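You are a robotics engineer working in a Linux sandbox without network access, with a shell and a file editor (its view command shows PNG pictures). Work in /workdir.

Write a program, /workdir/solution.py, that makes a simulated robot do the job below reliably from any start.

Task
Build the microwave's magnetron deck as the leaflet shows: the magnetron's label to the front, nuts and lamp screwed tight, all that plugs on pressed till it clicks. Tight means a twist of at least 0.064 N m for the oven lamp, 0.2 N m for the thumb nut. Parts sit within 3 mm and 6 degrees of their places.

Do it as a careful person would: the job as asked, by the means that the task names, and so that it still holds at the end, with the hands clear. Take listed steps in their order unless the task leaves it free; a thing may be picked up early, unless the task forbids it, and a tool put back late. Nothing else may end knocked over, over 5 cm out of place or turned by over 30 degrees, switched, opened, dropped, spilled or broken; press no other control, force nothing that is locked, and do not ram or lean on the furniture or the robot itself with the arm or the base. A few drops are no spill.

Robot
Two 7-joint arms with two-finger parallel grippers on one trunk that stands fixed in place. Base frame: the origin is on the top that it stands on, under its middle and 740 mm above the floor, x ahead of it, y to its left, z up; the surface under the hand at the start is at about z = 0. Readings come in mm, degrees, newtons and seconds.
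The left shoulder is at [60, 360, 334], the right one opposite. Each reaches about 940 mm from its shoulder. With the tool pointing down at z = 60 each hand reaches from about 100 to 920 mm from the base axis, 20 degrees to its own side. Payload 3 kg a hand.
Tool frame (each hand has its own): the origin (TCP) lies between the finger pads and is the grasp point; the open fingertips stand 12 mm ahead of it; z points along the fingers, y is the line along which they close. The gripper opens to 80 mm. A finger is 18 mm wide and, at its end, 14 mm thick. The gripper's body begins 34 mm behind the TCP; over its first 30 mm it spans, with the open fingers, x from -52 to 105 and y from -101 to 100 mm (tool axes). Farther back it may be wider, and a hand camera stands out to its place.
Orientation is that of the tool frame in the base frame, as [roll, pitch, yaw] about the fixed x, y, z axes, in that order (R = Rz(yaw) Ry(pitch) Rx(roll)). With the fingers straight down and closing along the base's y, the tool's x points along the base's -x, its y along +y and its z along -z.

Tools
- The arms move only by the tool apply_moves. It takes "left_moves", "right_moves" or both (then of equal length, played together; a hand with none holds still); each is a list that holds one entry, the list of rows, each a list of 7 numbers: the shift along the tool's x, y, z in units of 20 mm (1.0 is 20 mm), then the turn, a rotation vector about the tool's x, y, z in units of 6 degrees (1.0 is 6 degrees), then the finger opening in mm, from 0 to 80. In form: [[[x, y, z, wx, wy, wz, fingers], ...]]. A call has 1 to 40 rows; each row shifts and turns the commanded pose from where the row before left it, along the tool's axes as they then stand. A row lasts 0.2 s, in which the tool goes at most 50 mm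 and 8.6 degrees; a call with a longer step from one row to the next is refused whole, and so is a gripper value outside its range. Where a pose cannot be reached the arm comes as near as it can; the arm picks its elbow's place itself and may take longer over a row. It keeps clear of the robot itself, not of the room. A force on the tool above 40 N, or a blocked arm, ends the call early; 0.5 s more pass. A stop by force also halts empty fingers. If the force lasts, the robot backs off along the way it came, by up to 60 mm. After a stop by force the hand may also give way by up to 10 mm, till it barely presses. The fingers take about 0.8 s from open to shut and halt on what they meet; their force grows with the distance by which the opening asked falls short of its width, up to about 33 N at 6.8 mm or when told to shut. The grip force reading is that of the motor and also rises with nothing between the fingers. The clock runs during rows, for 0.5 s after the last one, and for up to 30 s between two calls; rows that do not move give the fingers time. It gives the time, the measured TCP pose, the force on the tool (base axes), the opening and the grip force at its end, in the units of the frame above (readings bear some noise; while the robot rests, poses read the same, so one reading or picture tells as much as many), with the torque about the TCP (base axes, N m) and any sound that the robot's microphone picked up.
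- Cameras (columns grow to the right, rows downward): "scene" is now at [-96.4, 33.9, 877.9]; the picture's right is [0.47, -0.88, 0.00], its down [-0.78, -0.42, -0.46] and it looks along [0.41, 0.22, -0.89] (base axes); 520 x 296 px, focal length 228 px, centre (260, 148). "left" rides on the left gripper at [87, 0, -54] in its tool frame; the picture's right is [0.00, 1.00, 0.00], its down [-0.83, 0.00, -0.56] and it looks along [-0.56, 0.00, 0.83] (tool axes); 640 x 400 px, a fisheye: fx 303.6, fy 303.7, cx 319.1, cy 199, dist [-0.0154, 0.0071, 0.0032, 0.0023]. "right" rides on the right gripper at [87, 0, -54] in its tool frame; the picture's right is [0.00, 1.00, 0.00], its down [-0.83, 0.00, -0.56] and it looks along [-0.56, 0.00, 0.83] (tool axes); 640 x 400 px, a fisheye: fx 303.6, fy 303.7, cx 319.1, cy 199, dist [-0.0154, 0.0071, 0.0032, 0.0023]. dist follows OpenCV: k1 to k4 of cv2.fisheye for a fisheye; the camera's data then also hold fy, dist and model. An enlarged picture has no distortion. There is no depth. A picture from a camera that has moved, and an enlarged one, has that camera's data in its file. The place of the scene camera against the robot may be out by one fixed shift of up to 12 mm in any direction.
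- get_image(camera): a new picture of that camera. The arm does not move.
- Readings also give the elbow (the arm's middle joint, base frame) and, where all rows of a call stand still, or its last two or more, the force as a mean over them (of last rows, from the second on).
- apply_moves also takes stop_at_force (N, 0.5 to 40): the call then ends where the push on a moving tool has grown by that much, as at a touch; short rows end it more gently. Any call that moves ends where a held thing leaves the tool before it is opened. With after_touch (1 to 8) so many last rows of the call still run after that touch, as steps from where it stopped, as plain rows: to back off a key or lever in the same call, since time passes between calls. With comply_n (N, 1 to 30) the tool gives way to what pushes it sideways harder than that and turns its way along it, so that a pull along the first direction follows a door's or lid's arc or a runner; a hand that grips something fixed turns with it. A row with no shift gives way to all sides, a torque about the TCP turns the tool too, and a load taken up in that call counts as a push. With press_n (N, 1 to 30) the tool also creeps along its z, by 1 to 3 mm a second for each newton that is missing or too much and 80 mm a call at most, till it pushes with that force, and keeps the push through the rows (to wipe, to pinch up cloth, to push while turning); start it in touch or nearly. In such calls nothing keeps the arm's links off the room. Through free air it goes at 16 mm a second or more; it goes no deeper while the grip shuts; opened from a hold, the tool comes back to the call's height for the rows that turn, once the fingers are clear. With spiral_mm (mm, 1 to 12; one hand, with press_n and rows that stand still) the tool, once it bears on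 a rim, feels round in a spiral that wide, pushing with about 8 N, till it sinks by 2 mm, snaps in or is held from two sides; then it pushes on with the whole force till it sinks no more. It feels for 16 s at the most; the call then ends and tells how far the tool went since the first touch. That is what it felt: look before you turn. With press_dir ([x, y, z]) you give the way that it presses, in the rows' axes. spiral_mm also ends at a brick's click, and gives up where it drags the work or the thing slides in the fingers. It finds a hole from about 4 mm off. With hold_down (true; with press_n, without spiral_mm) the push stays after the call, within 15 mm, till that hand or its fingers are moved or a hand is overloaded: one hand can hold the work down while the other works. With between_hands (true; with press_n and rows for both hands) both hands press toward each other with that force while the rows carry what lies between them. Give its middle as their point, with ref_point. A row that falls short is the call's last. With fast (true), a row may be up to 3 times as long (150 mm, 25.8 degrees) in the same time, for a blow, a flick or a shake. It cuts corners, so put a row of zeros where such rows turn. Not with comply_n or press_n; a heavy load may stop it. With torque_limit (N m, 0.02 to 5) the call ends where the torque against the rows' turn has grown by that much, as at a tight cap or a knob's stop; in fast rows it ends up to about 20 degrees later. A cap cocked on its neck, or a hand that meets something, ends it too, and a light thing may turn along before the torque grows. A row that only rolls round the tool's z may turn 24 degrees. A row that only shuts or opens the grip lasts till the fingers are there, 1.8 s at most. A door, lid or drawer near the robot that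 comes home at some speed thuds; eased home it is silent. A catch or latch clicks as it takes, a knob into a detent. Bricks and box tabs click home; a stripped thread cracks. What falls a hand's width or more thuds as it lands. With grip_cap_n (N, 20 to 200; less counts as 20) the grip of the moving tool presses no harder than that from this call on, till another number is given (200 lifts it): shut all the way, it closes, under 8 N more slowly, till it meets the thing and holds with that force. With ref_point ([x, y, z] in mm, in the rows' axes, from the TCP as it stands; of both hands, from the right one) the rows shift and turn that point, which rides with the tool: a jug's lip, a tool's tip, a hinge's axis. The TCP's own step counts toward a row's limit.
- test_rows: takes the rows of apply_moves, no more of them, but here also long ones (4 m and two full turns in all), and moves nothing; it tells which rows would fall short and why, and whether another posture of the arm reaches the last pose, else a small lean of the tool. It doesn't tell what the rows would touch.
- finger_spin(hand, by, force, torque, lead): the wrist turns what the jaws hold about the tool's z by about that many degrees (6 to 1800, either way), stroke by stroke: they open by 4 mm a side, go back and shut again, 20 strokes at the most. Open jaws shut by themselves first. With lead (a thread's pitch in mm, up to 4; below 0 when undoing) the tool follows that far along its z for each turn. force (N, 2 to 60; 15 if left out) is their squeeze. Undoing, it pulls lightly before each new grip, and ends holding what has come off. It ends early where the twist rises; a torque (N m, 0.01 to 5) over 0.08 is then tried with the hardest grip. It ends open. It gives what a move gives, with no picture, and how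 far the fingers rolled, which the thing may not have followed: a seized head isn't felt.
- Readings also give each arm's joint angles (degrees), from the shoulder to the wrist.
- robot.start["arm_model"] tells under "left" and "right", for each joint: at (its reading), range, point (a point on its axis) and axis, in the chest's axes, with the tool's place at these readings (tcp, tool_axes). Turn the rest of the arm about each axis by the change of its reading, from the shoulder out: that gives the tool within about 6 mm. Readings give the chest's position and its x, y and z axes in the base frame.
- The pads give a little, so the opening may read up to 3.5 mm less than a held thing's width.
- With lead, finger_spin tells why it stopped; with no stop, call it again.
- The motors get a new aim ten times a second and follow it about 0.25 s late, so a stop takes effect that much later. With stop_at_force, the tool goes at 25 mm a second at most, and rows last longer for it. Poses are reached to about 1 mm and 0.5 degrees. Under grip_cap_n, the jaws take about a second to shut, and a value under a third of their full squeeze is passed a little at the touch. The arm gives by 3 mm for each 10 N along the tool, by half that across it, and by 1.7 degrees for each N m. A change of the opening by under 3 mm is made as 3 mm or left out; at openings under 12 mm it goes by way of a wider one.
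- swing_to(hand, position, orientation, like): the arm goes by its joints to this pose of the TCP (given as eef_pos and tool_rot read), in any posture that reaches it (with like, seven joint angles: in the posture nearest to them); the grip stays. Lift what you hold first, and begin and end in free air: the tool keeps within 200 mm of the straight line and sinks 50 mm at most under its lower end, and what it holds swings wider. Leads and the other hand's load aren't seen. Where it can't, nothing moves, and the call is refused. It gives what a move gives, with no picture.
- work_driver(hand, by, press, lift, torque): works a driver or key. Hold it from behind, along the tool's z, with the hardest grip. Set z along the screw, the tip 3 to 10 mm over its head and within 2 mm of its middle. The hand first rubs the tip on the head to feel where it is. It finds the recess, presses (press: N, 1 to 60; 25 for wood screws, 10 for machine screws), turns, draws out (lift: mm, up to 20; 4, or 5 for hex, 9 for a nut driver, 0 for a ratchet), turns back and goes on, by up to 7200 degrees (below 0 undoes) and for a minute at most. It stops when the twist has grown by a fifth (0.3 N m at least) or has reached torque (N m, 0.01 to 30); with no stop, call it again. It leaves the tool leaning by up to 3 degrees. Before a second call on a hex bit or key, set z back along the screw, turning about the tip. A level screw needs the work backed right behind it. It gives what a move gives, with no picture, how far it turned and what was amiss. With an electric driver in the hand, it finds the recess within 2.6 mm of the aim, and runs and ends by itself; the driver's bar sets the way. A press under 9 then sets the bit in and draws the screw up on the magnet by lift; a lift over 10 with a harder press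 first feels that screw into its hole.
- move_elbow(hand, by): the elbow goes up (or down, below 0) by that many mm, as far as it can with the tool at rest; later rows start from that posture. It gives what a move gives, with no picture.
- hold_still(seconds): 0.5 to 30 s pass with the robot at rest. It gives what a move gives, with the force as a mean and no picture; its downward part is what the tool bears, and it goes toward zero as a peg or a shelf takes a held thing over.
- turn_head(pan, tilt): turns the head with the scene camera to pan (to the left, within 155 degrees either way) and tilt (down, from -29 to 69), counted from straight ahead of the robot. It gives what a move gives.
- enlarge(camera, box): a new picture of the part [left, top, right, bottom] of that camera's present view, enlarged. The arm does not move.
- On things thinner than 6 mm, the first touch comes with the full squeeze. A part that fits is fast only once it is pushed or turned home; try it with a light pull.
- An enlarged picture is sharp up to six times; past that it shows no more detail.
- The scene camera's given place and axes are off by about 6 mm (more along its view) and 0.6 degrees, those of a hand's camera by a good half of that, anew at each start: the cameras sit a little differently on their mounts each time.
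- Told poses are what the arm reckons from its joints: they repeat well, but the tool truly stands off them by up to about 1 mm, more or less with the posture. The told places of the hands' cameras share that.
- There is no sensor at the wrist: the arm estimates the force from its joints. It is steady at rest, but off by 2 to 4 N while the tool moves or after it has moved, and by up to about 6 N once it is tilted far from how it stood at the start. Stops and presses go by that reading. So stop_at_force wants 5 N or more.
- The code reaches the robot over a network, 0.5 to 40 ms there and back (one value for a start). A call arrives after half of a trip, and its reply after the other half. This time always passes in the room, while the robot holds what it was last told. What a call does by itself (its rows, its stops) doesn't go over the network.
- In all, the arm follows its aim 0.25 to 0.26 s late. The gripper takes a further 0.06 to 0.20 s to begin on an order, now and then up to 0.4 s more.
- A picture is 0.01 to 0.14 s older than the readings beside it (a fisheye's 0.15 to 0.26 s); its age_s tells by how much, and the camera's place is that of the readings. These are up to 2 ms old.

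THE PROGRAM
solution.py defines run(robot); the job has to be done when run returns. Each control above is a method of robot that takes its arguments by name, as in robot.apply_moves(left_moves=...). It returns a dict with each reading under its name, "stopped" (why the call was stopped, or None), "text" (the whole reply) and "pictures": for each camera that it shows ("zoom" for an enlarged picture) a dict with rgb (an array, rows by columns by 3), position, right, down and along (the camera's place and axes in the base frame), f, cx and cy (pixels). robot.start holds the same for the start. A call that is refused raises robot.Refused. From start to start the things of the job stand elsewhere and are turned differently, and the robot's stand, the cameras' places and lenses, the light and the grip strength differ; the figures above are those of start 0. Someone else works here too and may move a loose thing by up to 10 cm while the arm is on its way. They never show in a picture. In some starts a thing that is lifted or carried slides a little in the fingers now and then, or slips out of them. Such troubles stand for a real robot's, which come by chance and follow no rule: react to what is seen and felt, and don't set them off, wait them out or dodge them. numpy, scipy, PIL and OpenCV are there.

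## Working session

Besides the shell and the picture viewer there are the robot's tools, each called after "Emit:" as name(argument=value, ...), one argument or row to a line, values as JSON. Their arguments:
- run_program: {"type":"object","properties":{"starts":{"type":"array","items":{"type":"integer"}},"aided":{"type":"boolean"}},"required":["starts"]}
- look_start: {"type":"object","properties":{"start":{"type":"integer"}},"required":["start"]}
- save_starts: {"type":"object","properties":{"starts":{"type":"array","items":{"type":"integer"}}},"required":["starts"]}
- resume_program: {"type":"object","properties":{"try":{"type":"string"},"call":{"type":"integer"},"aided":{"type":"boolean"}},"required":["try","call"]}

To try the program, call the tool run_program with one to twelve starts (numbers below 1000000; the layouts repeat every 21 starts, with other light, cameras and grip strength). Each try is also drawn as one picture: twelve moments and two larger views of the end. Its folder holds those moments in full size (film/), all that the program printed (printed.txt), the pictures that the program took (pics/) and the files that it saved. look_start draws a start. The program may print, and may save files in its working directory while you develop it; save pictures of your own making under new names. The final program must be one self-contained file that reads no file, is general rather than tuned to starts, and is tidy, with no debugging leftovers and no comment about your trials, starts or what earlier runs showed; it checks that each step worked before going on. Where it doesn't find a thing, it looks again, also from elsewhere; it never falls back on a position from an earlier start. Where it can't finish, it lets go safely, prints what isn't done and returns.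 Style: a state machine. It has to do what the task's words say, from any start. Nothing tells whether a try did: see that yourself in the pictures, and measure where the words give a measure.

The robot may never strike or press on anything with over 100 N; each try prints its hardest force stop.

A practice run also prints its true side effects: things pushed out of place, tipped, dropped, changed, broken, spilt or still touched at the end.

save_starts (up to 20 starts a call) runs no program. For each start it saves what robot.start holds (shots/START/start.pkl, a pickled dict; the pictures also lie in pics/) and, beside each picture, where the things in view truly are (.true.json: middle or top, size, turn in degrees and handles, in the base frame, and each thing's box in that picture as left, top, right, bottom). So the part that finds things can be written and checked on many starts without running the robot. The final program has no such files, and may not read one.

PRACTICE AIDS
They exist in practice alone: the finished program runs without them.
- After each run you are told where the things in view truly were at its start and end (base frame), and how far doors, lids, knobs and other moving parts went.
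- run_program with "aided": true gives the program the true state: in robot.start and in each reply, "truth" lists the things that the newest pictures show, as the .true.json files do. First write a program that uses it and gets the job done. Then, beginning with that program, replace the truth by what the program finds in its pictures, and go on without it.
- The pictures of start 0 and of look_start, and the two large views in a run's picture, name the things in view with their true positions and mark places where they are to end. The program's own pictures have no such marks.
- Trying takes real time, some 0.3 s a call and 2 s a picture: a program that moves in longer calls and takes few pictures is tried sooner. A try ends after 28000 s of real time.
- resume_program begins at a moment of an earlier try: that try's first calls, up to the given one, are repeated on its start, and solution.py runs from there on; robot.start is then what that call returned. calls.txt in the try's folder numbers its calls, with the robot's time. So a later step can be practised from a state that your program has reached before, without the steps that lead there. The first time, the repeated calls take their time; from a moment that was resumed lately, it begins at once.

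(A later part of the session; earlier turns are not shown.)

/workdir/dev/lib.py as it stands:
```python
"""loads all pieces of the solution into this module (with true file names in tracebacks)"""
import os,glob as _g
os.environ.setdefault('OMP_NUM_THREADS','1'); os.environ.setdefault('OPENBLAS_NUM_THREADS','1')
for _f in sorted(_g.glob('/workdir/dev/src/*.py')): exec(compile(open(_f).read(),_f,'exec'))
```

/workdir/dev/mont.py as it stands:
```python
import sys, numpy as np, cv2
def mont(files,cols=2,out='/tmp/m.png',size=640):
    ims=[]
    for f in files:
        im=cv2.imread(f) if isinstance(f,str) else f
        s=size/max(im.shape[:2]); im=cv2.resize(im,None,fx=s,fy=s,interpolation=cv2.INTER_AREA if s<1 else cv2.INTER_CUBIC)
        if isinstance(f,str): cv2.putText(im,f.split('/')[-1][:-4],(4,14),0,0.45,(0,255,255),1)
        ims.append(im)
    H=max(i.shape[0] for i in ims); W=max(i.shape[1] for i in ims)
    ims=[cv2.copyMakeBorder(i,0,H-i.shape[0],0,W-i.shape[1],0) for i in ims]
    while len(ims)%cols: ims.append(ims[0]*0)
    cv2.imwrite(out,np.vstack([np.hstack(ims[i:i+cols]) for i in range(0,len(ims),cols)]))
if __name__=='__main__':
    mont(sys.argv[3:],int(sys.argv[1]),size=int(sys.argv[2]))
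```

View /workdir/start0/pics/000_scene.png

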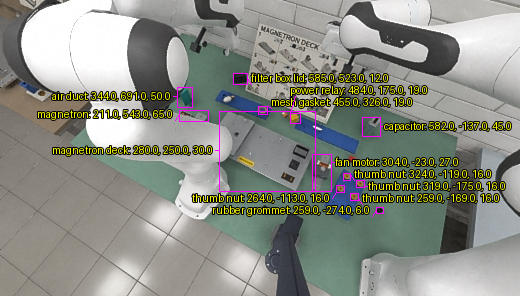

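```bash
cd /workdir; ls runs/002_start1 runs/002_start1/pics runs/003_start0/pics runs/008_start2 runs/009_start8 pics | head -120; cat dev/data.py; head -c 1500 shots/1/pics/000_scene.true.json
```

```text
pics:

runs/002_start1:
pics

runs/002_start1/pics:
000_left.json
000_left.png
000_right.json
000_right.png
000_scene.json
000_scene.png

runs/003_start0/pics:
000_left.json
000_left.png
000_right.json
000_right.png
000_scene.json
000_scene.png
001_zoom.json
001_zoom.png
002_zoom.json
002_zoom.png
003_zoom.json
003_zoom.png
004_zoom.json
004_zoom.png
005_zoom.json
005_zoom.png
006_zoom.json
006_zoom.png
007_zoom.json
007_zoom.png

runs/008_start2:
calls.txt
deck_left_0_-100_40.pkl
deck_left_0_-100_40.png
deck_left_0_-45_55.pkl
deck_left_0_-45_55.png
deck_left_0_0_45.pkl
deck_left_0_0_45.png
deck_left_0_180_89.pkl
deck_left_0_180_89.png
deck_left_0_45_55.pkl
deck_left_0_45_55.png
deck_left_1_-45_55.pkl
deck_left_1_-45_55.png
deck_left_1_0_45.pkl
deck_left_1_0_45.png
deck_left_1_180_89.pkl
deck_left_1_180_89.png
deck_left_1_45_55.pkl
deck_left_1_45_55.png
deck_left_2_-45_55.pkl
deck_left_2_-45_55.png
deck_left_2_0_45.pkl
deck_left_2_0_45.png
deck_left_2_100_40.pkl
deck_left_2_100_40.png
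deck_left_2_180_89.pkl
deck_left_2_180_89.png
deck_left_2_45_55.pkl
deck_left_2_45_55.png
deck_left_3_180_89.pkl
deck_left_3_180_89.png
deck_right_0_0_45.pkl
deck_right_0_0_45.png
deck_right_0_180_89.pkl
deck_right_0_180_89.png
deck_right_1_0_45.pkl
deck_right_1_0_45.png
deck_right_1_180_89.pkl
deck_right_1_180_89.png
deck_right_2_0_45.pkl
deck_right_2_0_45.png
deck_right_2_100_40.pkl
deck_right_2_100_40.png
deck_right_2_180_89.pkl
deck_right_2_180_89.png
deck_right_3_180_89.pkl
deck_right_3_180_89.png
early_left_0_-100_40.pkl
early_left_0_-100_40.png
early_left_0_-45_55.pkl
early_left_0_-45_55.png
early_left_0_0_45.pkl
early_left_0_0_45.png
early_left_0_180_89.pkl
early_left_0_180_89.png
early_left_0_45_55.pkl
early_left_0_45_55.png
film
film.png
log.txt
own_left_0.pkl
own_left_0.png
own_left_20.pkl
own_left_20.png
own_left_40.pkl
own_left_40.png
own_left_80.pkl
own_left_80.png
own_right_0.pkl
own_right_0.png
own_right_20.pkl
own_right_20.png
own_right_40.pkl
own_right_40.png
own_right_80.pkl
own_right_80.png
pics
printed.txt
solution.py

runs/009_start8:
A_-110_50.pkl
A_-110_50.png
A_110_50.pkl
from lib import *
import pickle,glob,time,json
from mont import mont
NAMES={'magnetron deck':DECK,'mesh gasket':GASKET,'magnetron':MAGNETRON,'fan motor':MOTOR,'air duct':DUCT,'capacitor':CAPACITOR,'rubber grommet':GROMMET,'thumb nut':NUT,'thermal cutout':CUTOUT,'filter box lid':LID,'blower wheel':WHEEL,'cartridge fuse':FUSE,'power relay':RELAY,'terminal boot':BOOT,'oven lamp':LAMP}
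class H:
    def __init__(s,side): s.side=side; s.correction=np.eye(4); s.cast=None
def survey(k):
    d=pickle.load(open(sorted(glob.glob(f'/workdir/runs/*_start{k}/survey.pkl'))[-1],'rb')); hs={s:H(s) for s in('left','right')}; V=[]
    for o in d['views']:
        v=View(o['pic'],hs[o['side']]); v.cover=[Thing(fingers_at(round(o['opening'],1)),o['tool'])]; v.balls=o['balls']; v.tag=o['tag']; V.append(v)
    return V,hs,[t for t in d['truth'] if t['name'] in NAMES]
def from_truth(t):
    k=NAMES[t['name']]; return Thing(k,frame(t['centre'])@turn(Z,t['yaw'])@frame(-k.shape.centre))
def overlay(v,things,crop=None,size=640,color=(255,0,255),others=()):
    im=v.rgb[...,::-1].copy(); A=np.array([[size/640,0,0],[0,size/640,0.]])
    if crop is not None:
        c=v.project(crop.middle); r=1.35*crop.kind.shape.radius*v.f/np.linalg.norm(crop.middle-v.pose[:3,3]); k=size/2/r; A=np.array([[k,0,size/2-k*c[0]],[0,k,size/2-k*c[1]]])
    im=cv2.warpAffine(im,A,(size,size),flags=cv2.INTER_CUBIC)
    for t in things:
        s=Sighting(v,t.kind.shape,[inv(v.pose)@t.pose],[o for o in others if o is not t],own=t); s.search(1)
        for q in s.pixels*A[0,0]+A[:,2]: cv2.circle(im,tuple((q*16).astype(int)),8,color,-1,cv2.LINE_AA,4)
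    return im
{"time_s": 0.0, "things": [{"name": "magnetron deck", "centre": [310.0, 58.0, 30.0], "size": [430.0, 200.0, 59.0], "yaw": -94.0, "tilt": 0, "foot_top_z": [0.0, 59.0], "box": [219, 129, 314, 186]}, {"name": "mesh gasket", "centre": [478.0, 170.0, 19.0], "size": [41.0, 41.0, 4.0], "yaw": -90.0, "tilt": 0, "foot_top_z": [17.0, 21.0]}, {"name": "magnetron", "centre": [237.0, 381.0, 54.0], "size": [86.0, 180.0, 105.0], "yaw": 84.0, "tilt": 14, "foot_top_z": [-20.0, 129.0], "box": [187, 136, 211, 164]}, {"name": "fan motor", "centre": [321.0, -233.0, 27.0], "size": [54.0, 164.0, 53.0], "yaw": -89.0, "tilt": 0, "foot_top_z": [0.0, 53.0], "box": [320, 150, 334, 182]}, {"name": "air duct", "centre": [376.0, 514.0, 50.0], "size": [44.0, 106.0, 100.0], "yaw": -159.0, "tilt": 0, "foot_top_z": [0.0, 100.0], "box": [172, 116, 196, 134]}, {"name": "capacitor", "centre": [572.0, -273.0, 45.0], "size": [50.0, 32.0, 89.0], "yaw": -161.0, "tilt": 0, "foot_top_z": [0.0, 89.0], "box": [332, 112, 345, 129]}, {"name": "thumb nut", "centre": [259.0, -324.0, 16.0], "size": [26.0, 26.0, 15.0], "yaw": -94.0, "tilt": 0, "foot_top_z": [8.0, 23.0], "box": [344, 177, 350, 183]}, {"name": "thumb nut", "centre": [236.0, -378.0, 16.0], "size": [26.0, 26.0, 15.0], "yaw": -124.0, "tilt": 0, "foot_top_z": [8.0, 23.0], "box": [356, 184, 362, 190]}, {"name": "thumb nut", "centre": [318.0, -328.0, 16.0], "size": [26.0, 26.0, 15.0], "yaw": -94.0, "tilt": 0, "foot_top_z": [8.0, 23.0]}, {"name": "thumb nut", "centre":
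```

```bash
cd /workdir; python3 dev/mont.py 4 480 runs/003_start0/pics/00[1-7]_zoom.png && echo ok
```

```text
ok
```

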